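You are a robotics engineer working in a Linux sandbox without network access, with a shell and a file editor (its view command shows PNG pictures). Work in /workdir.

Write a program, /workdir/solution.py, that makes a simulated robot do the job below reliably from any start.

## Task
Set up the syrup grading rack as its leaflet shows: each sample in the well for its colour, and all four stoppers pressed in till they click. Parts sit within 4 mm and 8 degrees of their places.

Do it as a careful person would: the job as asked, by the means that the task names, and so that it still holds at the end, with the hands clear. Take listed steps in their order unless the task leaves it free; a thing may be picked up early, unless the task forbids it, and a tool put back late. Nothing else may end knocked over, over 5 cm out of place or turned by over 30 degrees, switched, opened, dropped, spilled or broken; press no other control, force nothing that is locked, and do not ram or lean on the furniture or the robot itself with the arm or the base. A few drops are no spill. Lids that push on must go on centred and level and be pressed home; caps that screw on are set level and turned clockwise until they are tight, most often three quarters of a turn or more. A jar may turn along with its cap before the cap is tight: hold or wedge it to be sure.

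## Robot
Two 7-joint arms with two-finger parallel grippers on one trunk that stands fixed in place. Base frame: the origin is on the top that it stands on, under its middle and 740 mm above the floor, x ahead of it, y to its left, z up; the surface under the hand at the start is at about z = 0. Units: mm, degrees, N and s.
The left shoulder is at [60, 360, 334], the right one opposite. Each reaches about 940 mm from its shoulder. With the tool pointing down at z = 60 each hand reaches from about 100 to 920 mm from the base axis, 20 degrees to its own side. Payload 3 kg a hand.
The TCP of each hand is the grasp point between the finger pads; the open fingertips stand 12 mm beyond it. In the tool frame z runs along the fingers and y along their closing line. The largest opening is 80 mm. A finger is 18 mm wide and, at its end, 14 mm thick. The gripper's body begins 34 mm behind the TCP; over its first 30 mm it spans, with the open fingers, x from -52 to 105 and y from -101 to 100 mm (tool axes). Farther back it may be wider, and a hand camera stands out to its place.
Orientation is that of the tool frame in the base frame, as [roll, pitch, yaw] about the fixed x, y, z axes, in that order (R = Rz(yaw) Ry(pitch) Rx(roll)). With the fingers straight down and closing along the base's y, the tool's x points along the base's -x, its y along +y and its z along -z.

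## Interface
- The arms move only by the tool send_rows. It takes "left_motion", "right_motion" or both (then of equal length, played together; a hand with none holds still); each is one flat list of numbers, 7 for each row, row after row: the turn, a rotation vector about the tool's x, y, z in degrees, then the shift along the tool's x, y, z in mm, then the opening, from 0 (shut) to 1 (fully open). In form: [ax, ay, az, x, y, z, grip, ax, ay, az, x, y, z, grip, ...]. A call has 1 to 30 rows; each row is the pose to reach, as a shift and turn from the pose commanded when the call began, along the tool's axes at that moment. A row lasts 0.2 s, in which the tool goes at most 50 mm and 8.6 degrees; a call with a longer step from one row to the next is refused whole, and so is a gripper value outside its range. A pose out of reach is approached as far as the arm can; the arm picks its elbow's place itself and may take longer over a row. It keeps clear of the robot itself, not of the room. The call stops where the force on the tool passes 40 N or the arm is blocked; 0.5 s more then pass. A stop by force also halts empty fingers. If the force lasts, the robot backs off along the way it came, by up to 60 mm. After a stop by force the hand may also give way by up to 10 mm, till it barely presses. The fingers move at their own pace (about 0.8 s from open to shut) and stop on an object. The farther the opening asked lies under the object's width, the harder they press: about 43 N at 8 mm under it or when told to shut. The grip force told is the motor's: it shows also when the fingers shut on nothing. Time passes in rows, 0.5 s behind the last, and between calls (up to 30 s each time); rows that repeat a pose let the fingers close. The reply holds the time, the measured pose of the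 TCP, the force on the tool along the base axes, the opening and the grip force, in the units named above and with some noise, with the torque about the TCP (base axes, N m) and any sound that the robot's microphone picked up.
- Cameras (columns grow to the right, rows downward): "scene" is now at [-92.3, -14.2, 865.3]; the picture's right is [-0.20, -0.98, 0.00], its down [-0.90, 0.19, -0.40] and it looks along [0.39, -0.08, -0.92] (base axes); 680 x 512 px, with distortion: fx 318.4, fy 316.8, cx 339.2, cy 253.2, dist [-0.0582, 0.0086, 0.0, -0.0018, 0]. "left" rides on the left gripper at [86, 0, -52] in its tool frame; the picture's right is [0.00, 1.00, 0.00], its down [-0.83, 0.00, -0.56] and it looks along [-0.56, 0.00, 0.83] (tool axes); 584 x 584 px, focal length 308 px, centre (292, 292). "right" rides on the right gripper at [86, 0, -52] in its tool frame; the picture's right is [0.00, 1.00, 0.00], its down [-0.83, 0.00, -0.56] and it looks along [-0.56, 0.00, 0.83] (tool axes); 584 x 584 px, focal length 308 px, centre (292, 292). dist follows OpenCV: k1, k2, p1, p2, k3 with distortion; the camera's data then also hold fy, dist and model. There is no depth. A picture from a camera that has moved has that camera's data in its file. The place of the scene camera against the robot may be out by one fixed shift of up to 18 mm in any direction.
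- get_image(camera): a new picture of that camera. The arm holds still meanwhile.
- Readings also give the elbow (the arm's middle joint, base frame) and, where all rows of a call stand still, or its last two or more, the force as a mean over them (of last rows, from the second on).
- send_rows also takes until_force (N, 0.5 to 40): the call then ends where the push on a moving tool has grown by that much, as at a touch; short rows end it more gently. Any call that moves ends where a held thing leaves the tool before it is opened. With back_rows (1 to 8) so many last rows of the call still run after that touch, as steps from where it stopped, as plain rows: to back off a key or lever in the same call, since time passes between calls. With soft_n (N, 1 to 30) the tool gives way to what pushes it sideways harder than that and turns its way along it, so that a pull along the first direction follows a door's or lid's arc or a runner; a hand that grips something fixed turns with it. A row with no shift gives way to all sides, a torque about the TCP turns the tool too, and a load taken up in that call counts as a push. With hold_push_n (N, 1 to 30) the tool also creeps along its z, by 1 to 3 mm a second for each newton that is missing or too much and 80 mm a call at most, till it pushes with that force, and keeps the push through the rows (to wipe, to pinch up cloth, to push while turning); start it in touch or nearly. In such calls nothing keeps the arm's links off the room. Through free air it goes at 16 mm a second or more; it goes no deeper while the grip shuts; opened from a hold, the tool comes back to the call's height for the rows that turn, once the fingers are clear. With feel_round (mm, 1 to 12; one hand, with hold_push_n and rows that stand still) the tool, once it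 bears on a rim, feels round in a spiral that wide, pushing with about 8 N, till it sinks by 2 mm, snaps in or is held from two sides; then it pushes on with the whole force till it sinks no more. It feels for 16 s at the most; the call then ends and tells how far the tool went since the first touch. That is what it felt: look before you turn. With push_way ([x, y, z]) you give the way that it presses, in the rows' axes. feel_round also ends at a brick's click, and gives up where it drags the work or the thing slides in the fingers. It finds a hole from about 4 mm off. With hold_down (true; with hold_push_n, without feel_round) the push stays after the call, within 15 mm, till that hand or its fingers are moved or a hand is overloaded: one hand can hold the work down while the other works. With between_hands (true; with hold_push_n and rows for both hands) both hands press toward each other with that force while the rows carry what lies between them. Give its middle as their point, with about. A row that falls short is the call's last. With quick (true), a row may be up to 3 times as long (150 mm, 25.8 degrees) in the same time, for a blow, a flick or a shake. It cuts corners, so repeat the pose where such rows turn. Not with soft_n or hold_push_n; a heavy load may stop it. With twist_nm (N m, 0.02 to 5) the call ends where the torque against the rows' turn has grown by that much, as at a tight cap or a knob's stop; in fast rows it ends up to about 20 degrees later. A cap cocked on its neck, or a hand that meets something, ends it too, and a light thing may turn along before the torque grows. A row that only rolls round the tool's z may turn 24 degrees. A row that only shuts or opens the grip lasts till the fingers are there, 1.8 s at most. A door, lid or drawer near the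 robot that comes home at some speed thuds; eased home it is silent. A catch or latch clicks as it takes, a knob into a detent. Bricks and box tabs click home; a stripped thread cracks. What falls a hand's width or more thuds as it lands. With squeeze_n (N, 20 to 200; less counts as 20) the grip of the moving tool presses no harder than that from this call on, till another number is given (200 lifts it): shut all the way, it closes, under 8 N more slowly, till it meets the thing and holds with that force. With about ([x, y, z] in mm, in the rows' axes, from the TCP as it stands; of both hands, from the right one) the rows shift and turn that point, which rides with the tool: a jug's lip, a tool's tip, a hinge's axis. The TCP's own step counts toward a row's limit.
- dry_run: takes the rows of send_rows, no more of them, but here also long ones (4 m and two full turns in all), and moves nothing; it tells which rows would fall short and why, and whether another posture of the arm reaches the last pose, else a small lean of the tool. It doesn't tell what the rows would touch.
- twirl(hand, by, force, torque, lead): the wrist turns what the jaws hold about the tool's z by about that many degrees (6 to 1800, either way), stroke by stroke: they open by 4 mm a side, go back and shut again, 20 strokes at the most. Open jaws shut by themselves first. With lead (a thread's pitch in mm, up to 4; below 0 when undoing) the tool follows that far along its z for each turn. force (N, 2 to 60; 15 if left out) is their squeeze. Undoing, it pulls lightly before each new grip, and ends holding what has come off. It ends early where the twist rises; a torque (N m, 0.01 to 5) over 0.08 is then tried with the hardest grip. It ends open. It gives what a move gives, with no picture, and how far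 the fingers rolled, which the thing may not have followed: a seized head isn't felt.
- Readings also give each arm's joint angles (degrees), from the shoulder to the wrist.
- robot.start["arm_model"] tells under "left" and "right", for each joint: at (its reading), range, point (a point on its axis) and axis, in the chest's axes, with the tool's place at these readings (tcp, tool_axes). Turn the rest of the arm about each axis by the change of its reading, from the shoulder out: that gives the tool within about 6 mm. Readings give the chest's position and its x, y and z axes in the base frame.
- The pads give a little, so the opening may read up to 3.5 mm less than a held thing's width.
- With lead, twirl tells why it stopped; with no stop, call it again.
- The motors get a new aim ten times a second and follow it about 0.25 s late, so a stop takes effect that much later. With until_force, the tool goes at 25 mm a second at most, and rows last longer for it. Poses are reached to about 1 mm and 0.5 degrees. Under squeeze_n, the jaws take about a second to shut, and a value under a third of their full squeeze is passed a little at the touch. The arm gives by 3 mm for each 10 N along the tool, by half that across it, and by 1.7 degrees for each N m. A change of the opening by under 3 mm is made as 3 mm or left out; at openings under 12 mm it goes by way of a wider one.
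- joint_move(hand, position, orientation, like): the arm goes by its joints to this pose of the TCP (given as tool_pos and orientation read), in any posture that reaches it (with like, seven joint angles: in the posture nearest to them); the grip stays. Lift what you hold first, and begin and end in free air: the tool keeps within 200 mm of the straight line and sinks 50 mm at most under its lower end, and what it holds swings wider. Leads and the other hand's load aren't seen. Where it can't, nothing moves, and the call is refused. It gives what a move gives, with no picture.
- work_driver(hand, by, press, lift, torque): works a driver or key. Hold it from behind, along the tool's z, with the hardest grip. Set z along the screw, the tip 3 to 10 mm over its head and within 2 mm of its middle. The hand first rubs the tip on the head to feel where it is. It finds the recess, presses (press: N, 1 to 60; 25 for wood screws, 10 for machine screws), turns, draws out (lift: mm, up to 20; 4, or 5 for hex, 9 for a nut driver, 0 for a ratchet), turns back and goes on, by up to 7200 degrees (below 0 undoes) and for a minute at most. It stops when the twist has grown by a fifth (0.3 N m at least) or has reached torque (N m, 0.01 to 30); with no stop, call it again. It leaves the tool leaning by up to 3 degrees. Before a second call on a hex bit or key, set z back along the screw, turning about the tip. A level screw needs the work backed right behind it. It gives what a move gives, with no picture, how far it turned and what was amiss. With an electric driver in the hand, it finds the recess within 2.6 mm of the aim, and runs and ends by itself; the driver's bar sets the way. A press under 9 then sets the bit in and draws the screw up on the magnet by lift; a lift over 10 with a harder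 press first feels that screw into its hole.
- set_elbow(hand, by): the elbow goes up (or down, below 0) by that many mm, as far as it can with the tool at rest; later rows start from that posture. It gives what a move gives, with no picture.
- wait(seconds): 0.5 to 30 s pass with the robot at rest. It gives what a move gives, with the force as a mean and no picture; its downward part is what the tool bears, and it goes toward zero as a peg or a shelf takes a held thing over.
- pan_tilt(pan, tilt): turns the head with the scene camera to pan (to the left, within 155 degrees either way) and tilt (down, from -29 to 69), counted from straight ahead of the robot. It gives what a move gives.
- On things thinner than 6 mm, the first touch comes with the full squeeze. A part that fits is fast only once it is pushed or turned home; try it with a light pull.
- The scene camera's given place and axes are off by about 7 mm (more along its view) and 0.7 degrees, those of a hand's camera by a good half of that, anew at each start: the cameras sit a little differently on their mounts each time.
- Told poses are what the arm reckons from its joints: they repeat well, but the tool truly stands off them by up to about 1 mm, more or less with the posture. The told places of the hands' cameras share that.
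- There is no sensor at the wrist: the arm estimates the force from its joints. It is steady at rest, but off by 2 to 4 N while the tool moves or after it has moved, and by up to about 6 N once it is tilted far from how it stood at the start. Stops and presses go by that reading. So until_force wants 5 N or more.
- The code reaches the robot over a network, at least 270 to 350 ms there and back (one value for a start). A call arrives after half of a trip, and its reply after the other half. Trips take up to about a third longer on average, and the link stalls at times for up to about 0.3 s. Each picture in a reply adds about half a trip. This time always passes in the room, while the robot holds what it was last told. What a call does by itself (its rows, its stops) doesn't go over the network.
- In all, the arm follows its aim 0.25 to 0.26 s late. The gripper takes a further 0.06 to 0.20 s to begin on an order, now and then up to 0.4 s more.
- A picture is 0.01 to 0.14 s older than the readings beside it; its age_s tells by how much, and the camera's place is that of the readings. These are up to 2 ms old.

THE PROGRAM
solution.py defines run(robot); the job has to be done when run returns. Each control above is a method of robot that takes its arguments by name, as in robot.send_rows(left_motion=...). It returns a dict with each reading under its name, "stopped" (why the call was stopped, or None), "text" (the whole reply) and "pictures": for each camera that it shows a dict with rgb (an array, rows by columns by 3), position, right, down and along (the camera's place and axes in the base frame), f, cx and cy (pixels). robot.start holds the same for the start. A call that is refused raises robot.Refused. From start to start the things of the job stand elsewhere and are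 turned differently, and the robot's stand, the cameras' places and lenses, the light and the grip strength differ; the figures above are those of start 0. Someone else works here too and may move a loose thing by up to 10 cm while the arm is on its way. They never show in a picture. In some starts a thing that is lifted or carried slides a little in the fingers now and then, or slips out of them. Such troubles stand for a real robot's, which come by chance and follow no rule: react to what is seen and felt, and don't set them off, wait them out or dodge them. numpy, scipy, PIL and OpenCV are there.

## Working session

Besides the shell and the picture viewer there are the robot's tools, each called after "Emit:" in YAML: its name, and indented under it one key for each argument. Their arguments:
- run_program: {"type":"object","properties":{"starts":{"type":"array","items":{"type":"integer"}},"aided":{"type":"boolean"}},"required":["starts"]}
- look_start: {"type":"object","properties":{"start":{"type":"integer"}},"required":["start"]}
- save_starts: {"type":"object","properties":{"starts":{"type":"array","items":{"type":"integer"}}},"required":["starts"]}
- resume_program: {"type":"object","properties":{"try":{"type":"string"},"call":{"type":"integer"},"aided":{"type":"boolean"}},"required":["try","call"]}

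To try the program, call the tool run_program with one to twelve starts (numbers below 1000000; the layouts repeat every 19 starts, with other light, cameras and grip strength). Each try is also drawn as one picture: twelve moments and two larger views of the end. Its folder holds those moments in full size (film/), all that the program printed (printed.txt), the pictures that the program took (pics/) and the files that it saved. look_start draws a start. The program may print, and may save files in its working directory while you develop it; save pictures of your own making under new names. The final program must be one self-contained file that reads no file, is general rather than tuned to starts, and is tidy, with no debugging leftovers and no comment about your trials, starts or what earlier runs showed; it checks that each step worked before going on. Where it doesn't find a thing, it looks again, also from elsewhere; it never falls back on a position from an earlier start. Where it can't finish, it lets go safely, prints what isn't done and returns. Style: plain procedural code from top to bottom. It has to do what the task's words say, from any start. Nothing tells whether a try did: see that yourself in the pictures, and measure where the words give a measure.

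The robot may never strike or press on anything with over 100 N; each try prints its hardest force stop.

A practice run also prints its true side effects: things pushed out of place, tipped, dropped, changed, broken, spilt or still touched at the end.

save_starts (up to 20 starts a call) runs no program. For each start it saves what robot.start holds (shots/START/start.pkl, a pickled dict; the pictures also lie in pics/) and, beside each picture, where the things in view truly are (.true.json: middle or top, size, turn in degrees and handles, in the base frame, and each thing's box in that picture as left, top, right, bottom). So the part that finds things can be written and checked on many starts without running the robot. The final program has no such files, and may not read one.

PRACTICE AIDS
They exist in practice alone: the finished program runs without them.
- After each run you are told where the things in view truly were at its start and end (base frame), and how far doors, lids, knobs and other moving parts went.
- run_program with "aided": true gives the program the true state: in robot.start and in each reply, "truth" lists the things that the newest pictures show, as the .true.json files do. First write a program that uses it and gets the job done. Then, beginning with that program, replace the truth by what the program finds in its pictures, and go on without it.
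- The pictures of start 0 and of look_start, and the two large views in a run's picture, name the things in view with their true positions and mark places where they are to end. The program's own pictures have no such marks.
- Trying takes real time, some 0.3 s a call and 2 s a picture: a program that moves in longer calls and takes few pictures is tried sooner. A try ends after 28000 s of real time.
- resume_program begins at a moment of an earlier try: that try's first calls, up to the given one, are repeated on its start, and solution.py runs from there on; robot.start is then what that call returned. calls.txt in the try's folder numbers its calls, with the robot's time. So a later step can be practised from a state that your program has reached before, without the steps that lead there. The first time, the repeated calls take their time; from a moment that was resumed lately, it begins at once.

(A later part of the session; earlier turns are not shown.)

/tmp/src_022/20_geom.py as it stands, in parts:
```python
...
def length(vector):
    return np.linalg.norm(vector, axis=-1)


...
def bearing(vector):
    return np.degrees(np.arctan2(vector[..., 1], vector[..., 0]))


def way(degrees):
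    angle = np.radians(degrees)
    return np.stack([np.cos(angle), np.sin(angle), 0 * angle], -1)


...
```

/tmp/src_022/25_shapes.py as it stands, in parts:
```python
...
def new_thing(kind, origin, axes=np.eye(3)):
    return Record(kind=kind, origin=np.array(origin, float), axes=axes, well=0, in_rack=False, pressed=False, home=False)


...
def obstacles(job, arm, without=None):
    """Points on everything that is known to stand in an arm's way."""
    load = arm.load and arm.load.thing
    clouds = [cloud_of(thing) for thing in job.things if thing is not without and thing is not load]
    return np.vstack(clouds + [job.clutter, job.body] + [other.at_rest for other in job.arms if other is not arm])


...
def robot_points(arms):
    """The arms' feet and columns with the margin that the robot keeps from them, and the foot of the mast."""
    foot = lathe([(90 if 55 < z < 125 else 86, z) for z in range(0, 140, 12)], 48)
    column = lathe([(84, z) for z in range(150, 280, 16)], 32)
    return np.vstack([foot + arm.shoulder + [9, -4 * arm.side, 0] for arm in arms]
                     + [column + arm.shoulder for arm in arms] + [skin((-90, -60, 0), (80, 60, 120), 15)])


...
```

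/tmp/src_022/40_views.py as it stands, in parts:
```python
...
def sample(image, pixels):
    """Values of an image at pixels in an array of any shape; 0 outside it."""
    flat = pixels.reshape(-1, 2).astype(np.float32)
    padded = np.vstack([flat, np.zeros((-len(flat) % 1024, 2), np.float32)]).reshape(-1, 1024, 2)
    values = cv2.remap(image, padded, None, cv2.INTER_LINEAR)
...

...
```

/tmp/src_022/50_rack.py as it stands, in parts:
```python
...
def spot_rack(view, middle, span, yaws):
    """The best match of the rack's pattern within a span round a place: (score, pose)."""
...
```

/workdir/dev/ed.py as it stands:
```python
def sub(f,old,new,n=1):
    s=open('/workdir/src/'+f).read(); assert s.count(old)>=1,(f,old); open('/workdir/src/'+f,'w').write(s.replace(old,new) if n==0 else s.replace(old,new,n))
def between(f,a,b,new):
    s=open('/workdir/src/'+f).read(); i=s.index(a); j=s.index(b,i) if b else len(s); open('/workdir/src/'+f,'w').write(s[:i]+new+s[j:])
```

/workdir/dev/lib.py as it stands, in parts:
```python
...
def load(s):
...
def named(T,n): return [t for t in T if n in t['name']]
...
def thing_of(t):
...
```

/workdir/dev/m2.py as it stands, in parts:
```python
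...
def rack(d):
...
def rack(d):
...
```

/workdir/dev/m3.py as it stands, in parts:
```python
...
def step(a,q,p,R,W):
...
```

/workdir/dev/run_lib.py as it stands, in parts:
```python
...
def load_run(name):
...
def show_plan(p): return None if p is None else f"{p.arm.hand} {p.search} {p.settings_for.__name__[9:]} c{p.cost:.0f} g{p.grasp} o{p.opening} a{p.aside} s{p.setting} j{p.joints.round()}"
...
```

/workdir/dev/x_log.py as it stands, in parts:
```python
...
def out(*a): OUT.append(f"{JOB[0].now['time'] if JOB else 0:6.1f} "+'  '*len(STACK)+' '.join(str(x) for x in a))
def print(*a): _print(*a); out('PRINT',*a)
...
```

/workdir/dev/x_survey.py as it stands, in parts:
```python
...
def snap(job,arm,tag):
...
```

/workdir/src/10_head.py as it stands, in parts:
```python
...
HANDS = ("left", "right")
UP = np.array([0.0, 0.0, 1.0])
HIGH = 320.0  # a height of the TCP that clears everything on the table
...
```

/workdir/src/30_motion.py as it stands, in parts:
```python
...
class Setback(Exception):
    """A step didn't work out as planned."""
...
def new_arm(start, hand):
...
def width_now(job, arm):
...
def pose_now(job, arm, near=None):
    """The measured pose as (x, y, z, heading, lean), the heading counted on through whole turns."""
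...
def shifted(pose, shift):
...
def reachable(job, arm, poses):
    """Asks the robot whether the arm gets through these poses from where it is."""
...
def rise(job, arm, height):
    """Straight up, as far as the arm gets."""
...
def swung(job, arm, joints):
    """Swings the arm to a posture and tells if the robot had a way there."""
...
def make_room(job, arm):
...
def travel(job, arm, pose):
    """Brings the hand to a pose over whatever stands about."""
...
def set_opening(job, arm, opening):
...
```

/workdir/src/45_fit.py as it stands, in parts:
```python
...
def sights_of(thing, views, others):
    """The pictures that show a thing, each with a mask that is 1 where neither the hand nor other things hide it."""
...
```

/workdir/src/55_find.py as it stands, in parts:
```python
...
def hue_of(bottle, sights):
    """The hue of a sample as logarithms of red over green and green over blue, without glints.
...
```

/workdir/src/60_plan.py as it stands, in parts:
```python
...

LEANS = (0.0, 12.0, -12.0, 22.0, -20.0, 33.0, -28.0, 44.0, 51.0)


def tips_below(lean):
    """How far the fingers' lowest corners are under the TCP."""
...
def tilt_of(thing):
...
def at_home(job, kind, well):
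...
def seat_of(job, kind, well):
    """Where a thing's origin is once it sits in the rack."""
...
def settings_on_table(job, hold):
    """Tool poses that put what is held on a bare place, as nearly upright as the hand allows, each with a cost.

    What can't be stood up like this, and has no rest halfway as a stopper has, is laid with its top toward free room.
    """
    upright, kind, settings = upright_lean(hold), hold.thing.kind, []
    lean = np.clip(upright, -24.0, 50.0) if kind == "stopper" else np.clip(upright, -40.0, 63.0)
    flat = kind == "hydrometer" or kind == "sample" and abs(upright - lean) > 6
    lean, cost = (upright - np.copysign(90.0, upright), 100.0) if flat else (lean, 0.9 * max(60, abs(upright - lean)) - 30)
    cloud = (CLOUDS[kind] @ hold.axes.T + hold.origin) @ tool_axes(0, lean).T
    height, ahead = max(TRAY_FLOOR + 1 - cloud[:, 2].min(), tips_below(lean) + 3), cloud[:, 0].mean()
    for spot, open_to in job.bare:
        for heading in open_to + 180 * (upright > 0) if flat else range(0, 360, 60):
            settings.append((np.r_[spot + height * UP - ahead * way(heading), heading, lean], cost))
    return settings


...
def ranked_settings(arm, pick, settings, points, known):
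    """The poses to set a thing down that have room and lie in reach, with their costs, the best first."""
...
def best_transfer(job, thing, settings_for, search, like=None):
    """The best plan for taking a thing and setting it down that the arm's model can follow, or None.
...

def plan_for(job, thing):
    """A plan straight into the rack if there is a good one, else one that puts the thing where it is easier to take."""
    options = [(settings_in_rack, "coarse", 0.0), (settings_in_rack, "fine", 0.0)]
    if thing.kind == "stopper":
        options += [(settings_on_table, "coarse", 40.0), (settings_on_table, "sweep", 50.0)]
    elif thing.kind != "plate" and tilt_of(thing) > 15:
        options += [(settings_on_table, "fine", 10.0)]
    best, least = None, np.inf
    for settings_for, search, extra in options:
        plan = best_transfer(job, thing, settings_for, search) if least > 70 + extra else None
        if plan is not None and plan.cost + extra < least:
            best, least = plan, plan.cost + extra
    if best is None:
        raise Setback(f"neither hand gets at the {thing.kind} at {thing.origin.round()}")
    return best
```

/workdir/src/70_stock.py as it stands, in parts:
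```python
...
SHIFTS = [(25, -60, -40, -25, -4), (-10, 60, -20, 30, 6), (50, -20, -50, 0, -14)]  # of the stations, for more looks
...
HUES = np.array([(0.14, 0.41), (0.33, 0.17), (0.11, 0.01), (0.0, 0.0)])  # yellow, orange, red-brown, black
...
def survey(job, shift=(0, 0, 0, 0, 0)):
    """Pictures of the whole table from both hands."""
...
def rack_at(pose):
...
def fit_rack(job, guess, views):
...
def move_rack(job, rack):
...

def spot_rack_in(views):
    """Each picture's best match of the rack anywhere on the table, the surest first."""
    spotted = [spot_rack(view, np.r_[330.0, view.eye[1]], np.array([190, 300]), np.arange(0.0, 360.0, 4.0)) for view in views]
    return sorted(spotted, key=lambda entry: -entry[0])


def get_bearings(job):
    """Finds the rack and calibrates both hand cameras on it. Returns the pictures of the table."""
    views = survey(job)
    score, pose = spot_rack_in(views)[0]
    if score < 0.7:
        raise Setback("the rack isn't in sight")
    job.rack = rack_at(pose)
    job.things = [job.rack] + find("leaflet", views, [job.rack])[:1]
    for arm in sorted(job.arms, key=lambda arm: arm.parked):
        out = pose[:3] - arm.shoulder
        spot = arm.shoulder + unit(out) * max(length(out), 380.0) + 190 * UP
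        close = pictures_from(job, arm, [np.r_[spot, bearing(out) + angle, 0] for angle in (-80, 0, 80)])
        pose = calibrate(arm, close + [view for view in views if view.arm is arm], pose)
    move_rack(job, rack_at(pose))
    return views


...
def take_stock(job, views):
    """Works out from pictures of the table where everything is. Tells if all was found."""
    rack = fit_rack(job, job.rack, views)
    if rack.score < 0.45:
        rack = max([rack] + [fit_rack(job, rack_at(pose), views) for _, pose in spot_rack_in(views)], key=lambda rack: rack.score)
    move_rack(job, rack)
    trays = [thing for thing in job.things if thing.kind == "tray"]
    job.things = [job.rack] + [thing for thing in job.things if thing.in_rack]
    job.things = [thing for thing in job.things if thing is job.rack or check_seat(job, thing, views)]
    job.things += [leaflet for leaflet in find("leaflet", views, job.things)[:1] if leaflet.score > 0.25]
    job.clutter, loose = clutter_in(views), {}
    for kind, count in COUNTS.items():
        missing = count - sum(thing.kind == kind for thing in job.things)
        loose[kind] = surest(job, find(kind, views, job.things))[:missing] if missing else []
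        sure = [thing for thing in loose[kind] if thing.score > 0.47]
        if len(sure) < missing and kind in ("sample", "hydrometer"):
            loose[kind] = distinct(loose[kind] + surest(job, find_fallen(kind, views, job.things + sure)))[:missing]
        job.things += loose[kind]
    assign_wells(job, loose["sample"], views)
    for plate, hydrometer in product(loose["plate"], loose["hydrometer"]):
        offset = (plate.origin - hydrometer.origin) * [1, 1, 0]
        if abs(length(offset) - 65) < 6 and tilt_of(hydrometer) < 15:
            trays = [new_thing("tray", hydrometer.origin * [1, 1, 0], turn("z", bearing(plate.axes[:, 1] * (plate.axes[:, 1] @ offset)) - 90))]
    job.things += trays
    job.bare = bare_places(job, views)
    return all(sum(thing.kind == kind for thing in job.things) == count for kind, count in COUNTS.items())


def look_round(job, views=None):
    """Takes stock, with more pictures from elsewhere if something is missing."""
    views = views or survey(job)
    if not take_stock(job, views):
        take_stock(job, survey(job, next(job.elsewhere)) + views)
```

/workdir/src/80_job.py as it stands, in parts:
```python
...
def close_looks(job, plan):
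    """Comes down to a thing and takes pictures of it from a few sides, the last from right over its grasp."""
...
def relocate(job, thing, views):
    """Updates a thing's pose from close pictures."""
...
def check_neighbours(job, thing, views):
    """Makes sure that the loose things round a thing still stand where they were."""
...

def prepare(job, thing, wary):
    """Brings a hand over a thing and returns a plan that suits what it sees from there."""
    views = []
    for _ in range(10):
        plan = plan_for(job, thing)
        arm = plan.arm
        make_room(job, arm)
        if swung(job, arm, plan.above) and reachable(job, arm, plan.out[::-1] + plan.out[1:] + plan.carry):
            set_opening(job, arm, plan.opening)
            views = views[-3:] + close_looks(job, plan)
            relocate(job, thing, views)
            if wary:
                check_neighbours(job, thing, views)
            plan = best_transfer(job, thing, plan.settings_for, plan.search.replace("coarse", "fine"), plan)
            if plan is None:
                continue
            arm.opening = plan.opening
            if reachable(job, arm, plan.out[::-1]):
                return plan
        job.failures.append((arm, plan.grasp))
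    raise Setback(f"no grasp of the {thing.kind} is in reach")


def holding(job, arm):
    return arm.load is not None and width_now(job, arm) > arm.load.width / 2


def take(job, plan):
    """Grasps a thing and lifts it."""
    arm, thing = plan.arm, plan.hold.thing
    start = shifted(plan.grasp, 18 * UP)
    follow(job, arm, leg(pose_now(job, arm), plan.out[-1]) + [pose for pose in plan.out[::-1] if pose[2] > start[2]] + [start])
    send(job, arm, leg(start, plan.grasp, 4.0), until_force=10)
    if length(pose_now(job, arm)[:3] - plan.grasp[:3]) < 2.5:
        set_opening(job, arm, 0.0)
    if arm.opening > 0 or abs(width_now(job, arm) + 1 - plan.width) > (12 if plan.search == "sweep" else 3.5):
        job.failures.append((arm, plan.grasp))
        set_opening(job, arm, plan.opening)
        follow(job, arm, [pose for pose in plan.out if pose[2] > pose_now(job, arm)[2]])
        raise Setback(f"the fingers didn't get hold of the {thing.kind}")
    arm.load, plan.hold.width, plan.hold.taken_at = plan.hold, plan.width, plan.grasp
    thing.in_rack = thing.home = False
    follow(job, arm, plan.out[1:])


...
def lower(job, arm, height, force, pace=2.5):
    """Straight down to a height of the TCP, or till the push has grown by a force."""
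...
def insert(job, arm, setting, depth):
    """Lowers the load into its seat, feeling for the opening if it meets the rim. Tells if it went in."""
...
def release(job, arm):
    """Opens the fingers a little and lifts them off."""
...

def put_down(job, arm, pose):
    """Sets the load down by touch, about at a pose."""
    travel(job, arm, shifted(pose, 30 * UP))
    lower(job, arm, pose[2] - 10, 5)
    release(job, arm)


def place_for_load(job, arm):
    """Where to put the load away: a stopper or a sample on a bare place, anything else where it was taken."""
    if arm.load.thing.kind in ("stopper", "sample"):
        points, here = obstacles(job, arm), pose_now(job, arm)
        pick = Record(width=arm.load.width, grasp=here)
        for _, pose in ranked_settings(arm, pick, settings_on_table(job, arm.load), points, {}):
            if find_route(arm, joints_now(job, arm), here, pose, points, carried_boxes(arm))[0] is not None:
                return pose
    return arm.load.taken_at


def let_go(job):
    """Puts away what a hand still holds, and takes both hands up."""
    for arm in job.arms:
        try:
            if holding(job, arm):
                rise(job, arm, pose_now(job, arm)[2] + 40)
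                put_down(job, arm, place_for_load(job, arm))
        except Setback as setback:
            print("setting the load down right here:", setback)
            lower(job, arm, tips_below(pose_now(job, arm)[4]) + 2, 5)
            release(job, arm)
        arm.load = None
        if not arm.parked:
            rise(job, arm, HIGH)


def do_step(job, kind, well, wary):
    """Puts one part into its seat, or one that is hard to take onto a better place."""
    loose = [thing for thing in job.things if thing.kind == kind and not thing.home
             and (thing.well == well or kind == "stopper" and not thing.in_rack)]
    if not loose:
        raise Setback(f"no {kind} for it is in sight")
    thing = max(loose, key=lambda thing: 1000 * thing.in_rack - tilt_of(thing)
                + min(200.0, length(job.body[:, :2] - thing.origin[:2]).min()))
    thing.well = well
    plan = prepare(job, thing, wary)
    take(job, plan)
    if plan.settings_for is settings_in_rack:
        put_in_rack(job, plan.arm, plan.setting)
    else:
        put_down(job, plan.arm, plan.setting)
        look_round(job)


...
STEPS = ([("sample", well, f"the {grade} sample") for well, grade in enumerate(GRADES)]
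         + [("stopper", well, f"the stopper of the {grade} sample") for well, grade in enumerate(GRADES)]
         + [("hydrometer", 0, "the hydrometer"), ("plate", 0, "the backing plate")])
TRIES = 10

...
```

Emit:
run_program:
  starts: [60]
  aided: true

```text
start 60: the program ran to its end; ended at 1437 s after 724 calls; force stops 0; side effects: gk bottle3 was dropped, not set down; gk bottle2 was dropped, not set down; gk bottle4 was dropped, not set down; picture: runs/023_start60/film.png
truly, at the start (base frame, mm): grading rack middle [327.0, 74.0, 20.0], turned -125.0 degrees; golden syrup sample middle [413.0, 266.0, 43.0], turned 57.0 degrees; amber syrup sample middle [285.0, 410.0, 43.0], turned 80.0 degrees; dark syrup sample middle [338.0, 359.0, 43.0], turned -89.0 degrees; very dark syrup sample middle [344.0, 418.0, 43.0], turned 112.0 degrees; hydrometer middle [345.0, -215.0, 72.0], turned -89.0 degrees; backing plate middle [408.0, -214.0, 51.0], turned -89.0 degrees; stopper middle [321.0, -130.0, 18.0], turned -167.0 degrees; stopper middle [209.0, -248.0, 12.0], turned 84.0 degrees; stopper middle [257.0, -225.0, 18.0], turned -106.0 degrees; stopper middle [197.0, -187.0, 12.0], turned -96.0 degrees; sample tray middle [348.0, 345.0, 6.0], turned -94.0 degrees; stopper tray middle [342.0, -215.0, 15.0], turned -89.0 degrees; syrup grading leaflet middle [589.0, 96.0, 133.0], turned -92.0 degrees; green t-shirt middle [410.0, 562.0, 32.0], its own corners (two of the hem, then the upper outer ends) [[405.0, 641.0, 1.0], [413.0, 569.0, 1.0], [311.0, 513.0, 1.0], [486.0, 616.0, 1.0]], the middle of its top edge [387.0, 478.0, 5.0], 21% lying open
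truly, at the end (base frame, mm): grading rack middle [327.0, 74.0, 20.0], turned -125.0 degrees; golden syrup sample middle [378.0, 166.0, 53.0], turned 55.0 degrees; amber syrup sample middle [345.0, 121.0, 53.0], turned 143.0 degrees; dark syrup sample middle [277.0, 355.0, 21.0], turned -125.0 degrees; very dark syrup sample middle [283.0, 31.0, 53.0], turned 145.0 degrees; hydrometer middle [253.0, -12.0, 82.0], turned -91.0 degrees; backing plate middle [360.0, 78.0, 61.0], turned -125.0 degrees; stopper middle [378.0, 166.0, 91.0], turned -165.0 degrees; stopper middle [209.0, -248.0, 12.0], turned 84.0 degrees; stopper middle [345.0, 121.0, 91.0], turned -115.0 degrees; stopper middle [283.0, 31.0, 91.0], turned -100.0 degrees; stopper tray middle [338.0, -215.0, 15.0], turned -89.0 degrees; syrup grading leaflet middle [589.0, 96.0, 133.0], turned -92.0 degrees
the golden sample: dropped on purpose
the amber sample: dropped on purpose
the dark sample: dropped on purpose
the dark sample: the right arm didn't get to [211. 187. 136. 124.  18.] (None)
setting the load down right here: the right arm didn't get to [211. 187. 166. 124.  18.] (None)
the dark sample: neither hand gets at the sample at [308. 333.  21.]
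the dark sample: no grasp of the sample is in reach
the dark sample: no grasp of the sample is in reach
the dark sample: no grasp of the sample is in reach
the dark sample: neither hand gets at the sample at [308. 333.  21.]
the very dark sample: dropped on purpose
the hydrometer: dropped on purpose
not done: the dark sample, the stopper of the dark sample
```

```bash
cd /workdir; cat > dev/ts.sh <<'E'
#!/bin/bash
# usage: ts.sh run from to [width]   trace without routine lines; stock lines only for tilted or doubtful things
awk -v a=$2 -v b=$3 '/^ *[0-9]+\.[0-9] /{t=$1+0} t>=a && t<=b' /workdir/runs/$1/out.txt | grep -v 'check_seat True.* H \|bare \[\|tray0\|leaf0\|   rack0\|fit_rack\|setting_near\|PRINT\|look [0-9]*$\|take_stock True\|^          .*\] t[0-4] s0.[5-9]' | sed 's/stopped in row [0-9]* ([a-z]* hand)//; s/  */ /g; s/\[ /[/g; s/\. /  /g;s/  */ /g; s/ M\[[^]]*\]//' | cut -c1-${4:-190}
E
chmod +x dev/ts.sh; dev/ts.sh 023_start60 66 800
```

```text
 67.1 calibrate [326.8 73.5 0 234.9] [1.8 -0.9 -2.9 0 0.2 0.2]
 67.1 STEP ('sample', 0) call 36
 67.1 plan_for samp0 [412.8 265.4 6.3] t0 s0.58 err[-0.2 -0.6 -0.2] t0 golden right coarse in_rack c12 g[412.8 265.4 53.3 146.4 0 ] o48.0 a0 s[377.3 166.6 63 144.9 0 ]
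 104.5 relocate samp0 [412.4 266.5 6.3] t0 s0.58 err[-0.6 0.5 -0.2] t0 golden
 104.5 prepare right fine in_rack c12 g[412.4 266.5 53.3 146.5 0 ] o48.0 a0 s[377.3 166.6 63 144.9 -0 ]
 115.6 take [412.2 266.9 109 146.4 0 ] F[0.5, 0.3, 0.1] w30.1 
 115.6 SEND heard: thud
 118.9 DROPPED ('sample', 0) [399.5 228.7 136.4 146.4 0 ]
 150.5 STEP ('sample', 0) call 78
 150.5 plan_for samp0 [414.2 266.7 6.8] t0 s0.56 err[0.2 -0.3 0.3] t0 golden right coarse in_rack c12 g[414.2 266.7 53.8 147 0 ] o48.0 a0 s[377.3 166.7 63 144.9 -0 ]
 183.5 relocate samp0 [414 267.8 6.2] t0 s0.56 err[-0 0.8 -0.3] t0 golden
 183.5 prepare right fine in_rack c12 g[414 267.8 53.2 146.7 0 ] o48.0 a0 s[377.3 166.7 63 144.9 -0 ]
 193.9 take [413.6 267.3 108.5 146.9 0 ] F[-1.3, -1.4, -2.4] w30.1 
 196.2 look_at_load samp0 [377.8 167 64 ] t0 s0.56 err[-0.1 1 0.5] t0 golden
 203.3 lower [376.9 168.5 63.7 144.8 0.1] F[0.7, 1.0, 1.4] w30.1 : F
 207.5 STEP ('sample', 1) call 105
 207.5 plan_for samp1 [285.4 409.6 6.3] t0 s0.53 err[0.4 -0.4 -0.2] t0 amber right coarse in_rack c34 g[285.2 408.1 63 81.2 -12 ] o39.0 a0 s[344.8 121.3 72.7 55.2 -12 ]
 229.3 relocate samp1 [285 410.6 5.8] t0 s0.53 err[-0 0.6 -0.7] t0 amber 
 229.3 prepare right fine in_rack c34 g[284.7 408.7 62.5 81 -12 ] o39.0 a0 s[344.6 120.9 72.7 55.2 -12 ]
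 239.7 take [284.5 408.4 117.1 80.9 -11.7] F[-1.1, -1.9, 0.9] w29.4 
 239.7 SEND heard: thud
 243.9 DROPPED ('sample', 1) [299.7 336.2 182.9 74.8 -11.8]
 274.7 STEP ('sample', 1) call 146
 274.7 plan_for samp1 [289.9 380.3 6.3] t0 s0.55 err[-0.1 0.3 -0.2] t0 amber right coarse in_rack c38 g[289.9 380.3 80.3 0 0 ] o37.2 a0 s[345.7 121.5 90 67.6 0 ]
 310.6 relocate samp1 [289.1 380.9 5.8] t0 s0.55 err[-0.9 0.9 -0.7] t0 amber 
 310.6 prepare right fine in_rack c37 g[289.1 380.9 79.8 5 0 ] o37.2 a0 s[345.7 121.5 90 72.7 -0 ]
 320.9 take [289.5 380.6 134.7 5.1 -0.1] F[-0.9, -0.9, -1.1] w17.1 
 325.4 look_at_load samp1 [345.4 121.7 63.4] t0 s0.55 err[-0.4 -0.3 -0.1] t0 amber 
 332.5 lower [346 121.8 89.9 72.8 -0.2] F[0.2, -2.0, 0.8] w17.1 : F
 336.5 STEP ('sample', 2) call 173
 336.5 plan_for samp2 [337.7 358.8 6.3] t0 s0.53 err[-0.3 -0.2 -0.2] t0 dark s right coarse in_rack c17 g[337.7 358.8 53.3 89.7 0 ] o48.0 a0 s[314.2 76.9 63 55 0 ]
 358.5 relocate samp2 [337.4 359.6 5.8] t0 s0.53 err[-0.6 0.6 -0.7] t0 dark s
 358.5 prepare right fine in_rack c17 g[337.4 359.2 53.3 91 -3 ] o48.0 a0 s[314 76.5 63.5 55 -3 ]
 369.0 take [337.5 359.4 108.6 91.2 -2.6] F[-1.9, 0.2, -0.5] w30.1 
 369.0 SEND heard: thud
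 374.0 DROPPED ('sample', 2) [330.6 289 168.8 82.1 -3 ]
 samp2 [308.2 336.1 17.8] t86 s0.58 err[0.7 0.9 -0.4] t90 dark s
 405.6 STEP ('sample', 2) call 214
 405.6 plan_for samp2 [308.2 336.1 17.8] t86 s0.58 err[0.7 0.9 -0.4] t90 dark s right fine on_table c171 g[274.4 358 29.8 147.1 15 ] o48.0 a0 s[210.9 186.8 32.8 60 19.4]
 442.5 relocate samp2 [306.3 334.9 19.9] t89 s0.58 err[-0.7 0.6 -0.3] t90 dark s
 442.5 prepare right fine on_table c177 g[272.7 358 30.1 145.4 18 ] o48.0 a0 s[210.9 186.7 31.3 60 19.3]
 452.7 take [272.7 357 85 145.2 18 ] F[0.3, -0.2, 0.2] w30.1 
 452.7 SEND right hand out of reach, approached as far as the arm can: row 2 (row 2: the arm would meet the other arm; short by 26.0 mm and 0.0 degrees)
 454.0 SETBACK in put_down the right arm didn't get to [211 187 136 124 18.] (None)
 454.0 SEND right hand out of reach, approached as far as the arm can: row 1 (row 1: the arm would meet the other arm; short by 20.0 mm and 0.0 degrees)
 455.1 SEND right hand out of reach, approached as far as the arm can: row 1 (row 1: the arm would meet the other arm; short by 11.0 mm and 0.0 degrees)
 456.2 SETBACK in put_down the right arm didn't get to [211 187 166 124 18.] (None)
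 462.3 lower [273 357.8 30.6 145.1 18 ] F[0.0, -2.2, 1.6] w30.1 : F
 465.0 SEND right hand out of reach, approached as far as the arm can: row 1 (row 1: the arm would meet the other arm; short by 6.0 mm and 0.0 degrees)
 466.0 SEND right hand out of reach, approached as far as the arm can: row 1 (row 1: the arm would meet the other arm; short by 16.0 mm and 0.0 degrees)
 467.1 SEND right hand out of reach, approached as far as the arm can: row 1 (row 1: the arm would meet the other arm; short by 16.0 mm and 0.0 degrees)
 468.2 SEND right hand out of reach, approached as far as the arm can: row 1 (row 1: the arm would meet the other arm; short by 16.0 mm and 0.0 degrees)
 samp2 [307.5 332.6 21.1] t89 s0.55 err[0.8 -1.2 0.8] t90 dark s
 498.8 STEP ('sample', 2) call 262
 498.8 SETBACK in plan_for neither hand gets at the sample at [308 333 21.]
 samp2 [307.3 334 18.3] t85 s0.55 err[0.3 -0.5 0.3] t90 dark s
 542.6 STEP ('sample', 2) call 280
 542.6 plan_for samp2 [307.3 334 18.3] t85 s0.55 err[0.3 -0.5 0.3] t90 dark s right fine on_table c179 g[273.7 356.9 25.8 145.7 18 ] o48.0 a0 s[199.6 208.2 27.1 260 22.7]
 562.7 DRY right : row 1, 2, 3, 4, 5, 6 (row 1: the arm would meet the other arm; short by 108.0 mm and 0.0 
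 562.7 plan_for samp2 [307.3 334 18.3] t85 s0.55 err[0.3 -0.5 0.3] t90 dark s right fine on_table c249 g[273.7 356.9 30.8 145.7 18 ] o48.0 a0 s[199.6 207.8 32.1 260 22.7]
 566.8 DRY right : row 1, 2, 3, 4, 5, 6 (row 1: the arm would meet the other arm; short by 105.0 mm and 0.0 
 566.8 plan_for samp2 [307.3 334 18.3] t85 s0.55 err[0.3 -0.5 0.3] t90 dark s right fine on_table c347 g[273.7 356.9 25.8 145.7 18 ] o48.0 a0 s[199.6 208.2 27.1 260 22.7]
 571.2 DRY right : row 1, 2, 3, 4, 5, 6 (row 1: the arm would meet the other arm; short by 108.0 mm and 0.0 
 571.2 plan_for samp2 [307.3 334 18.3] t85 s0.55 err[0.3 -0.5 0.3] t90 dark s right fine on_table c417 g[273.7 356.9 30.8 145.7 18 ] o48.0 a0 s[199.6 207.8 32.1 260 22.7]
 575.6 DRY right : row 1, 2, 3, 4, 5, 6 (row 1: the arm would meet the other arm; short by 105.0 mm and 0.0 
 575.6 plan_for samp2 [307.3 334 18.3] t85 s0.55 err[0.3 -0.5 0.3] t90 dark s right fine on_table c516 g[273.7 356.9 25.8 145.7 18 ] o48.0 a0 s[199.6 208.2 27.1 260 22.7]
 580.0 DRY right : row 1, 2, 3, 4, 5, 6 (row 1: the arm would meet the other arm; short by 108.0 mm and 0.0 
 580.0 plan_for samp2 [307.3 334 18.3] t85 s0.55 err[0.3 -0.5 0.3] t90 dark s right fine on_table c586 g[273.7 356.9 30.8 145.7 18 ] o48.0 a0 s[199.6 207.8 32.1 260 22.7]
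 584.4 DRY right : row 1, 2, 3, 4, 5, 6 (row 1: the arm would meet the other arm; short by 105.0 mm and 0.0 
 584.4 plan_for samp2 [307.3 334 18.3] t85 s0.55 err[0.3 -0.5 0.3] t90 dark s right fine on_table c685 g[273.7 356.9 25.8 145.7 18 ] o48.0 a0 s[199.6 208.2 27.1 260 22.7]
 588.8 DRY right : row 1, 2, 3, 4, 5, 6 (row 1: the arm would meet the other arm; short by 108.0 mm and 0.0 
 588.8 plan_for samp2 [307.3 334 18.3] t85 s0.55 err[0.3 -0.5 0.3] t90 dark s right fine on_table c754 g[273.7 356.9 30.8 145.7 18 ] o48.0 a0 s[199.6 207.8 32.1 260 22.7]
 593.3 DRY right : row 1, 2, 3, 4, 5, 6 (row 1: the arm would meet the other arm; short by 105.0 mm and 0.0 
 593.3 plan_for samp2 [307.3 334 18.3] t85 s0.55 err[0.3 -0.5 0.3] t90 dark s right fine on_table c853 g[273.7 356.9 25.8 145.7 18 ] o48.0 a0 s[199.6 208.2 27.1 260 22.7]
 597.9 DRY right : row 1, 2, 3, 4, 5, 6 (row 1: the arm would meet the other arm; short by 108.0 mm and 0.0 
 597.9 plan_for samp2 [307.3 334 18.3] t85 s0.55 err[0.3 -0.5 0.3] t90 dark s right fine on_table c923 g[273.7 356.9 30.8 145.7 18 ] o48.0 a0 s[199.6 207.8 32.1 260 22.7]
 602.3 DRY right : row 1, 2, 3, 4, 5, 6 (row 1: the arm would meet the other arm; short by 105.0 mm and 0.0 
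 602.3 SETBACK in prepare no grasp of the sample is in reach
 samp2 [307.3 333.5 19.1] t86 s0.57 err[0.3 -0.8 0.9] t90 dark s
 633.4 STEP ('sample', 2) call 319
 633.4 plan_for samp2 [307.3 333.5 19.1] t86 s0.57 err[0.3 -0.8 0.9] t90 dark s right fine on_table c1003 g[273.8 356.6 31.3 145.4 18 ] o48.0 a0 s[202.6 207.8 32.1 260 22.3]
 655.9 DRY right : row 1, 2, 3, 4, 5, 6 (row 1: the arm would meet the other arm; short by 104.0 mm and 0.0 
 655.9 plan_for samp2 [307.3 333.5 19.1] t86 s0.57 err[0.3 -0.8 0.9] t90 dark s right fine on_table c1109 g[273.8 356.6 31.3 145.4 18 ] o48.0 a0 s[202.6 207.8 32.1 260 22.3]
 659.7 DRY right : row 1, 2, 3, 4, 5, 6 (row 1: the arm would meet the other arm; short by 105.0 mm and 0.0 
 659.7 plan_for samp2 [307.3 333.5 19.1] t86 s0.57 err[0.3 -0.8 0.9] t90 dark s right fine on_table c1176 g[273.8 356.6 26.3 145.4 18 ] o48.0 a0 s[202.6 208.2 27.1 260 22.3]
 663.5 DRY right : row 1, 2, 3, 4, 5, 6 (row 1: the arm would meet the other arm; short by 107.0 mm and 0.0 
 663.5 plan_for samp2 [307.3 333.5 19.1] t86 s0.57 err[0.3 -0.8 0.9] t90 dark s right fine on_table c1278 g[273.8 356.6 31.3 145.4 18 ] o48.0 a0 s[202.6 207.8 32.1 260 22.3]
 667.3 DRY right : row 1, 2, 3, 4, 5, 6 (row 1: the arm would meet the other arm; short by 105.0 mm and 0.0 
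 667.3 plan_for samp2 [307.3 333.5 19.1] t86 s0.57 err[0.3 -0.8 0.9] t90 dark s right fine on_table c1344 g[273.8 356.6 26.3 145.4 18 ] o48.0 a0 s[202.6 208.2 27.1 260 22.3]
 671.2 DRY right : row 1, 2, 3, 4, 5, 6 (row 1: the arm would meet the other arm; short by 107.0 mm and 0.0 
 671.2 plan_for samp2 [307.3 333.5 19.1] t86 s0.57 err[0.3 -0.8 0.9] t90 dark s right fine on_table c1447 g[273.8 356.6 31.3 145.4 18 ] o48.0 a0 s[202.6 207.8 32.1 260 22.3]
 675.0 DRY right : row 1, 2, 3, 4, 5, 6 (row 1: the arm would meet the other arm; short by 105.0 mm and 0.0 
 675.0 plan_for samp2 [307.3 333.5 19.1] t86 s0.57 err[0.3 -0.8 0.9] t90 dark s right fine on_table c1513 g[273.8 356.6 26.3 145.4 18 ] o48.0 a0 s[202.6 208.2 27.1 260 22.3]
 678.8 DRY right : row 1, 2, 3, 4, 5, 6 (row 1: the arm would meet the other arm; short by 107.0 mm and 0.0 
 678.8 plan_for samp2 [307.3 333.5 19.1] t86 s0.57 err[0.3 -0.8 0.9] t90 dark s right fine on_table c1615 g[273.8 356.6 31.3 145.4 18 ] o48.0 a0 s[202.6 207.8 32.1 260 22.3]
 682.8 DRY right : row 1, 2, 3, 4, 5, 6 (row 1: the arm would meet the other arm; short by 105.0 mm and 0.0 
 682.8 plan_for samp2 [307.3 333.5 19.1] t86 s0.57 err[0.3 -0.8 0.9] t90 dark s right fine on_table c1682 g[273.8 356.6 26.3 145.4 18 ] o48.0 a0 s[202.6 208.2 27.1 260 22.3]
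 686.6 DRY right : row 1, 2, 3, 4, 5, 6 (row 1: the arm would meet the other arm; short by 107.0 mm and 0.0 
 686.6 plan_for samp2 [307.3 333.5 19.1] t86 s0.57 err[0.3 -0.8 0.9] t90 dark s right fine on_table c1784 g[273.8 356.6 31.3 145.4 18 ] o48.0 a0 s[202.6 207.8 32.1 260 22.3]
 690.6 DRY right : row 1, 2, 3, 4, 5, 6 (row 1: the arm would meet the other arm; short by 105.0 mm and 0.0 
 690.6 SETBACK in prepare no grasp of the sample is in reach
 samp2 [307.3 333.8 18.4] t86 s0.57 err[0.3 -0.6 0.1] t90 dark s
 720.9 STEP ('sample', 2) call 359
 720.9 plan_for samp2 [307.3 333.8 18.4] t86 s0.57 err[0.3 -0.6 0.1] t90 dark s right fine on_table c1771 g[273.7 356.8 25.6 145.5 18 ] o48.0 a0 s[199.6 211.2 27.1 260 22.4]
 744.0 DRY right : row 1, 2, 3, 4, 5, 6, 7, 8 (row 1: the arm would meet the other arm; short by 108.0 mm and 0.0 
 744.0 plan_for samp2 [307.3 333.8 18.4] t86 s0.57 err[0.3 -0.6 0.1] t90 dark s right fine on_table c1877 g[273.7 356.8 25.6 145.5 18 ] o48.0 a0 s[199.6 211.2 27.1 260 22.4]
 747.7 DRY right : row 1, 2, 3, 4, 5, 6, 7, 8 (row 1: the arm would meet the other arm; short by 108.0 mm and 0.0 
 747.7 plan_for samp2 [307.3 333.8 18.4] t86 s0.57 err[0.3 -0.6 0.1] t90 dark s right fine on_table c1983 g[273.7 356.8 25.6 145.5 18 ] o48.0 a0 s[199.6 211.2 27.1 260 22.4]
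 751.3 DRY right : row 1, 2, 3, 4, 5, 6, 7, 8 (row 1: the arm would meet the other arm; short by 108.0 mm and 0.0 
 751.3 plan_for samp2 [307.3 333.8 18.4] t86 s0.57 err[0.3 -0.6 0.1] t90 dark s right fine on_table c2089 g[273.7 356.8 25.6 145.5 18 ] o48.0 a0 s[199.6 211.2 27.1 260 22.4]
 754.9 DRY right : row 1, 2, 3, 4, 5, 6, 7, 8 (row 1: the arm would meet the other arm; short by 108.0 mm and 0.0 
 754.9 plan_for samp2 [307.3 333.8 18.4] t86 s0.57 err[0.3 -0.6 0.1] t90 dark s right fine on_table c2195 g[273.7 356.8 25.6 145.5 18 ] o48.0 a0 s[199.6 211.2 27.1 260 22.4]
 758.5 DRY right : row 1, 2, 3, 4, 5, 6, 7, 8 (row 1: the arm would meet the other arm; short by 108.0 mm and 0.0 
 758.5 plan_for samp2 [307.3 333.8 18.4] t86 s0.57 err[0.3 -0.6 0.1] t90 dark s right fine on_table c2258 g[273.7 356.8 30.6 145.5 18 ] o48.0 a0 s[199.6 210.8 32.1 260 22.4]
 761.8 DRY right : row 1, 2, 3, 4, 5, 6 (row 1: the arm would meet the other arm; short by 105.0 mm and 0.0 
 761.8 plan_for samp2 [307.3 333.8 18.4] t86 s0.57 err[0.3 -0.6 0.1] t90 dark s right fine on_table c2363 g[273.7 356.8 25.6 145.5 18 ] o48.0 a0 s[199.6 211.2 27.1 260 22.4]
 765.2 DRY right : row 1, 2, 3, 4, 5, 6, 7, 8 (row 1: the arm would meet the other arm; short by 108.0 mm and 0.0 
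 765.2 plan_for samp2 [307.3 333.8 18.4] t86 s0.57 err[0.3 -0.6 0.1] t90 dark s right fine on_table c2427 g[273.7 356.8 30.6 145.5 18 ] o48.0 a0 s[199.6 210.8 32.1 260 22.4]
 768.5 DRY right : row 1, 2, 3, 4, 5, 6 (row 1: the arm would meet the other arm; short by 105.0 mm and 0.0 
 768.5 plan_for samp2 [307.3 333.8 18.4] t86 s0.57 err[0.3 -0.6 0.1] t90 dark s right fine on_table c2532 g[273.7 356.8 25.6 145.5 18 ] o48.0 a0 s[199.6 211.2 27.1 260 22.4]
 771.8 DRY right : row 1, 2, 3, 4, 5, 6, 7, 8 (row 1: the arm would meet the other arm; short by 108.0 mm and 0.0 
 771.8 plan_for samp2 [307.3 333.8 18.4] t86 s0.57 err[0.3 -0.6 0.1] t90 dark s right fine on_table c2595 g[273.7 356.8 30.6 145.5 18 ] o48.0 a0 s[199.6 210.8 32.1 260 22.4]
 774.9 DRY right : row 1, 2, 3, 4, 5, 6 (row 1: the arm would meet the other arm; short by 105.0 mm and 0.0 
 774.9 SETBACK in prepare no grasp of the sample is in reach
```

```bash
cd /workdir; dev/ts.sh 023_start60 800 1500 | grep -v "samp2\|stop[0-9]\|('stopper\|DRY right : row 1, " | grep -A14 "DROPPED" | cut -c1-170
```

```text
 891.8 DROPPED ('sample', 3) [300.3 126.5 179 -43.3 21.1]
 samp3 [201.4 206.3 12.4] t87 s0.57 err[-0.6 0.6 -1 ] t90 very d
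 921.4 STEP ('sample', 3) call 457
 921.4 plan_for samp3 [201.4 206.3 12.4] t87 s0.57 err[-0.6 0.6 -1 ] t90 very d right fine on_table c115 g[215.8 171.7 16.6 112.6 3 ] o48.0 a0 s[401.2 -456.8 25.4 120 0.3
 954.7 relocate samp3 [201.9 207.4 15.2] t89 s0.57 err[-0.4 1.5 0.6] t90 very d
 954.7 prepare right fine on_table c114 g[216.1 172.1 17.6 111.9 0 ] o48.0 a0 s[401.4 -457.2 24 120 -0.7]
 966.0 take [215.9 172.6 72.4 111.9 0.1] F[0.6, -0.5, 0.3] w30.1 
 979.1 lower [401.1 -455.9 18.2 119.8 -0.7] F[0.8, -1.8, 1.0] w30.1 : F
 samp3 [382.9 -423.6 11.6] t87 s0.59 err[0.9 -0.4 -1.6] t90 very d
1016.4 STEP ('sample', 3) call 500
1016.4 plan_for samp3 [382.9 -423.6 11.6] t87 s0.59 err[0.9 -0.4 -1.6] t90 very d right coarse in_rack c57 g[404.3 -461.4 18.4 -60.5 51 ] o48.0 a0 s[286.2 28.8 59.7 144.2
1034.8 DRY right : row 27, 28, 29, 30 (row 27: joint 7 at its end (1 is at the shoulder); short by 25.0 mm and 96.0 
1034.8 plan_for samp3 [382.9 -423.6 11.6] t87 s0.59 err[0.9 -0.4 -1.6] t90 very d right coarse in_rack c70 g[403.3 -459.5 23.5 119.5 -28 ] o48.0 a0 s[290.5 25.7 57.8 -35.
1054.8 relocate samp3 [382 -422.6 14.4] t90 s0.59 err[0.1 0.7 -0.4] t90 very d
1054.8 prepare right fine in_rack c66 g[403.1 -459.5 19.7 119.9 -30 ] o48.0 a0 s[286.6 28.6 58.5 -35.1 59.7]
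--
1271.2 DROPPED ('hydrometer', 0) [305 -125.5 199.8 -125 -0.2]
1304.2 STEP ('hydrometer', 0) call 653
1304.2 plan_for hydr0 [327 -172.2 7 ] t0 s0.61 err[-0.1 0.5 0.5] t0 hydrom left coarse in_rack c10 g[326.8 -172.6 117 -120 0 ] o25.4 a0 s[252.7 -11 126 -125 -0.3]
1336.0 relocate hydr0 [326.6 -173.7 6.7] t0 s0.61 err[-0.3 -0.4 0.2] t0 hydrom
1336.0 prepare left fine in_rack c10 g[326.8 -173.2 116.7 -125 0 ] o25.4 a0 s[252.7 -11 126 -125 0.2]
1346.1 take [327 -172.8 171.5 -125.1 -0.1] F[-0.4, 2.7, -2.1] w7.0 
1348.7 look_at_load hydr0 [251.8 -10.5 63 ] t0 s0.61 err[-0.4 0.5 0.5] t0 hydrom
1355.8 lower [252.6 -12.4 127 -125.1 0.3] F[-0.8, 1.3, 0.1] w7.0 : F
1360.2 STEP ('plate', 0) call 680
1360.2 plan_for plat0 [410.1 -212.8 6.6] t2 s0.84 err[0.1 1.2 0.5] t2 backin left coarse in_rack c15 g[406.6 -212.8 82.5 -88.7 0 ] o22.0 a0 s[361.9 76 91.9 -125.1 0 ]
1375.3 relocate plat0 [409.8 -213.7 5.7] t2 s0.84 err[-0.1 0.3 -0.3] t2 backin
1375.3 prepare left fine in_rack c15 g[406.4 -213.7 81.6 -88.8 0 ] o22.0 a0 s[361.9 76 91.9 -125.1 0 ]
1384.9 take [406.7 -213.2 136 -88.8 0.2] F[0.0, 1.0, -3.1] w3.8 
1388.3 look_at_load plat0 [394 52.4 63.3] t3 s0.84 err[-1.6 1.7 -0.8] t0 backin
1396.4 lower [362.3 76.4 91.7 -125.2 -0.2] F[-2.5, 3.1, 2.4] w3.8 : F
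```

```bash
cd /workdir; export OMP_NUM_THREADS=1; python3 - <<'E'
import sys; sys.path.insert(0,'dev')
from ed import *
between('60_plan.py','def plan_for(',None,'''def cheapest_plan(job, thing):
    """A plan straight into the rack if there is a good one, else one that puts the thing where it is easier to take.

    Returns its cost and the plan, which is None if there is none worth trying.
    """
    options = [(settings_in_rack, "coarse", 0.0), (settings_in_rack, "fine", 0.0)]
    if thing.kind == "stopper":
        options += [(settings_on_table, "coarse", 40.0), (settings_on_table, "sweep", 50.0)]
    elif thing.kind != "plate":
        options += [(settings_on_table, "fine", 10.0 if tilt_of(thing) > 15 else 60.0)]
    least, best = HOPELESS, None
    for settings_for, search, extra in options:
        plan = best_transfer(job, thing, settings_for, search) if least > 70 + extra else None
        if plan is not None and plan.cost + extra < least:
            least, best = plan.cost + extra, plan
    return least, best


def plan_for(job, thing):
    """The cheapest plan for a thing, or one that first puts aside a loose neighbour that is much in the way."""
    cost, plan = cheapest_plan(job, thing)
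    neighbours = [other for other in job.things if other.kind in ("sample", "stopper", "hydrometer") and not other.in_rack
                  and other is not thing and length(other.origin - thing.origin) < (70 if other.kind == "stopper" else 170)]
    for other in sorted(neighbours, key=lambda other: length(other.origin - thing.origin)) if cost > 160 else []:
        without = Record(**{**vars(job), "things": [rest for rest in job.things if rest is not other]})
        if cheapest_plan(without, thing)[0] < cost - 40:
            aside = best_transfer(job, other, settings_on_table, "coarse")
            if aside is not None and aside.cost < HOPELESS / 2:
                return aside
    if plan is None:
        raise Setback(f"neither hand gets at the {thing.kind} at {thing.origin.round()}")
    return plan
''')
sub('60_plan.py','''44.0, 51.0)
''','''44.0, 51.0)
HOPELESS = 380.0  # the cost from which a plan isn't worth trying
''')
sub('60_plan.py','''flat = kind == "hydrometer" or kind == "sample" and abs(upright - lean) > 6''','''flat = kind != "stopper" and abs(upright - lean) > 4''')
between('80_job.py','def prepare(','def holding(','''def feasible(job, plan):
    return reachable(job, plan.arm, plan.out[::-1] + plan.out[1:] + plan.carry)


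def prepare(job, wanted, wary):
    """Brings a hand over a thing, or over one that is in its way, and returns a plan that suits what it sees there."""
    views = []
    for _ in range(10):
        plan = plan_for(job, wanted)
        arm, thing = plan.arm, plan.hold.thing
        make_room(job, arm)
        if swung(job, arm, plan.above) and feasible(job, plan):
            set_opening(job, arm, plan.opening)
            views = views[-3:] + close_looks(job, plan)
            relocate(job, thing, views)
            if wary:
                check_neighbours(job, thing, views)
            plan = best_transfer(job, thing, plan.settings_for, plan.search.replace("coarse", "fine"), plan)
            if plan is None:
                continue
            arm.opening = plan.opening
            if feasible(job, plan):
                return plan
        job.failures.append((arm, plan.grasp))
    raise Setback(f"no grasp of the {wanted.kind} is in reach")


''')
sub('80_job.py','arm.load, plan.hold.width, plan.hold.taken_at = plan.hold, plan.width, plan.grasp','arm.load, plan.hold.width, plan.hold.taken_at = plan.hold, width_now(job, arm), plan.grasp')
between('80_job.py','def put_down(','def do_step(','''def put_down(job, arm, pose):
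    """Sets the load down by touch, about at a pose."""
    travel(job, arm, shifted(pose, 30 * UP))
    lower(job, arm, pose[2] - 10, 5)
    if pose_now(job, arm)[2] > pose[2] + 12 and holding(job, arm):
        raise Setback(f"the {arm.load.thing.kind} doesn't get down at {pose[:2].round()}")
    release(job, arm)


def places_for_load(job, arm):
    """Where to put the load away, the best first: bare places, unless it is the plate, and where it was taken."""
    points, pick = obstacles(job, arm), Record(width=arm.load.width, grasp=pose_now(job, arm))
    settings = settings_on_table(job, arm.load) if arm.load.thing.kind in ("sample", "stopper") else []
    return [pose for _, pose in ranked_settings(arm, pick, settings, points, {})[:6]] + [arm.load.taken_at]


def put_away(job, arm):
    """Sets down what a hand holds, at worst right where it is."""
    rise(job, arm, pose_now(job, arm)[2] + 40)
    for pose in places_for_load(job, arm):
        try:
            if holding(job, arm):
                return put_down(job, arm, pose)
        except Setback as setback:
            print("looking for another place:", setback)
    if holding(job, arm):
        lower(job, arm, tips_below(pose_now(job, arm)[4]) + 2, 5)
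        release(job, arm)


def let_go(job):
    """Puts away what a hand still holds, and takes both hands up."""
    for arm in job.arms:
        try:
            if holding(job, arm):
                put_away(job, arm)
            arm.load = None
            if not arm.parked:
                rise(job, arm, HIGH)
        except Setback as setback:
            print(setback)


''')
between('80_job.py','TRIES = 10',None,'''TRIES = (10, 14, 18)  # for each step, up to the end of each round


def open_steps(job):
    return [step for step in STEPS if at_home(job, *step[:2]) is None]


def next_step(job, tries, limit):
    """The first open step that has tries left. A stopper has to wait for its sample."""
    return next((step for step in open_steps(job)
                 if tries[step] < limit and (step[0] != "stopper" or at_home(job, "sample", step[1]))), None)


def work(job):
    """Takes the leaflet's steps in order and looks round after each setback. Each round ends with a check of all."""
    tries = dict.fromkeys(STEPS, 0)
    for limit in TRIES:
        while step := next_step(job, tries, limit):
            tries[step], before = tries[step] + 1, job.now
            try:
                do_step(job, *step[:2], wary=tries[step] == 1)
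            except Setback as setback:
                print(f"{step[2]}: {setback}")
                tries[step] += 3 * (job.now is before)  # with nothing to try, only a few more looks are of use
                let_go(job)
                look_round(job)
        look_round(job)
        if not open_steps(job):
            return


def run(robot):
    arms = [new_arm(robot.start, hand) for hand in HANDS]
    job = Record(robot=robot, now=robot.start, arms=arms, body=robot_points(arms), things=[], rack=None,
                 hues=HUES.copy(), clutter=np.zeros((0, 3)), bare=[], failures=[], doubted=[], clicked=False,
                 elsewhere=cycle(SHIFTS))
    for shift in [np.zeros(5)] + SHIFTS:
        try:
            views = get_bearings(job, shift)
        except Setback as setback:
            print("looking again:", setback)
        else:
            look_round(job, views)
            work(job)
            break
    let_go(job)
    undone = [name for _, _, name in open_steps(job)]
    print("not done: " + ", ".join(undone) if undone else "the rack is set up")
''')
sub('70_stock.py','def get_bearings(job):','def get_bearings(job, shift):')
sub('70_stock.py','''    views = survey(job)
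    score, pose = spot_rack_in(views)[0]
''','''    views = survey(job, shift)
    score, pose = (spot_rack_in(views, np.arange(0.0, 360.0, 4.0)) or [(0.0, None)])[0]
''')
between('70_stock.py','def spot_rack_in(','def get_bearings(','''def spot_rack_in(views, yaws):
    """Each picture's best match of the rack anywhere on the table, the surest first."""
    spotted = [spot_rack(view, np.r_[330.0, view.eye[1]], np.array([190, 300]), yaws) for view in views]
    return sorted(spotted, key=lambda entry: -entry[0])


def find_rack_again(job, views):
    """Updates the rack's pose, with a wider search if it isn't where it was."""
    fits = [fit_rack(job, job.rack, views)]
    if fits[0].score < 0.45:
        yaws = bearing(job.rack.axes[:, 0]) + np.arange(-45.0, 46.0, 3.0)
        for (_, pose), along in product(spot_rack_in(views, yaws)[:4], range(-36, 37, 9)):
            fits.append(fit_rack(job, rack_at(pose + np.r_[along * way(pose[3]), 0]), views))
    move_rack(job, max(fits, key=lambda rack: rack.score))


''')
between('70_stock.py','    rack = fit_rack(job, job.rack, views)\n    if rack.score < 0.45:\n        rack = max','    trays = [','''    find_rack_again(job, views)
''')
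sub('70_stock.py','''    if not take_stock(job, views):
        take_stock(job, survey(job, next(job.elsewhere)) + views)
''','''    if len(views) < 4 or not take_stock(job, views):
        views = survey(job, next(job.elsewhere)) + views
        if views:
            take_stock(job, views)
''')
E
cat > /tmp/c.py <<'E'
import sys; sys.path.insert(0,'/workdir/dev')
from run_lib import *
S=pickle.load(open('/workdir/runs/023_start60/snap.pkl','rb')) if 0 else None
job,L=load_run('023_start60')
import re
idx=[int(l.split()[-1]) for l in open('/workdir/runs/023_start60/out.txt') if re.search(r'look \d+$',l) and 374<float(l.split()[0])<406]
views=[L[i]['view'] for i in idx]
job.rack=thing_of([t for e in L[:8] for t in named(e['truth'],'grading rack')][0]); job.things=[job.rack]
for w in (0,1):
    t=new_thing('sample',seat_of(job,'sample',w),job.rack.axes); t.well=w; t.in_rack=t.pressed=True; job.things.append(t)
print(take_stock(job,views)); print(job.bare)
for f in job.things:
    if f.kind=='sample' and not f.home: print(f.well,f.origin,tilt_of(f),hue_of(f,sights_of(f,views,job.things))*100)
th=[f for f in job.things if f.kind=='sample' and f.well==2][0]
t=time.time(); print(cheapest_plan(job,th)[0]); p=plan_for(job,th); print(p.hold.thing.origin,show_plan(p),time.time()-t)
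job.things=[t for t in job.things if t is not p.hold.thing]; print(show_plan(plan_for(job,th)))
E
python3 /tmp/c.py
```

```text
True
[(array([207., 180.,   0.]), array([ 60., 200.])), (array([186., 228.,   0.]), array([ 20., 260., 280., 300., 320., 340.])), (array([258., 192.,   0.]), array([ 80., 200.])), (array([186.,  81.,   0.]), array([], dtype=float64))]
2 [308.2 336.1  17.8] 85.56842151672659 [17.   3.5]
3 [344.6 418.9   5.7] 0.0007405850329512996 [3.4 0.7]
180.6992012449588
[344.6 418.9   5.7] left coarse on_table c56 g[345.6 416.4  55.4 -68.   22. ] o48.0 a0 s[187.3  78.7  56.7 -60.   22. ] j[  2.   5. -11. 165. -55.  25. -24.] 8.247190237045288
right fine on_table c121 g[281.8 353.2  22.8 147.1  -3. ] o48.0 a0 s[208.4 180.5  26.4 200.    1.4] j[ 71.  60.   1.  72.   2.  48. -77.]
```

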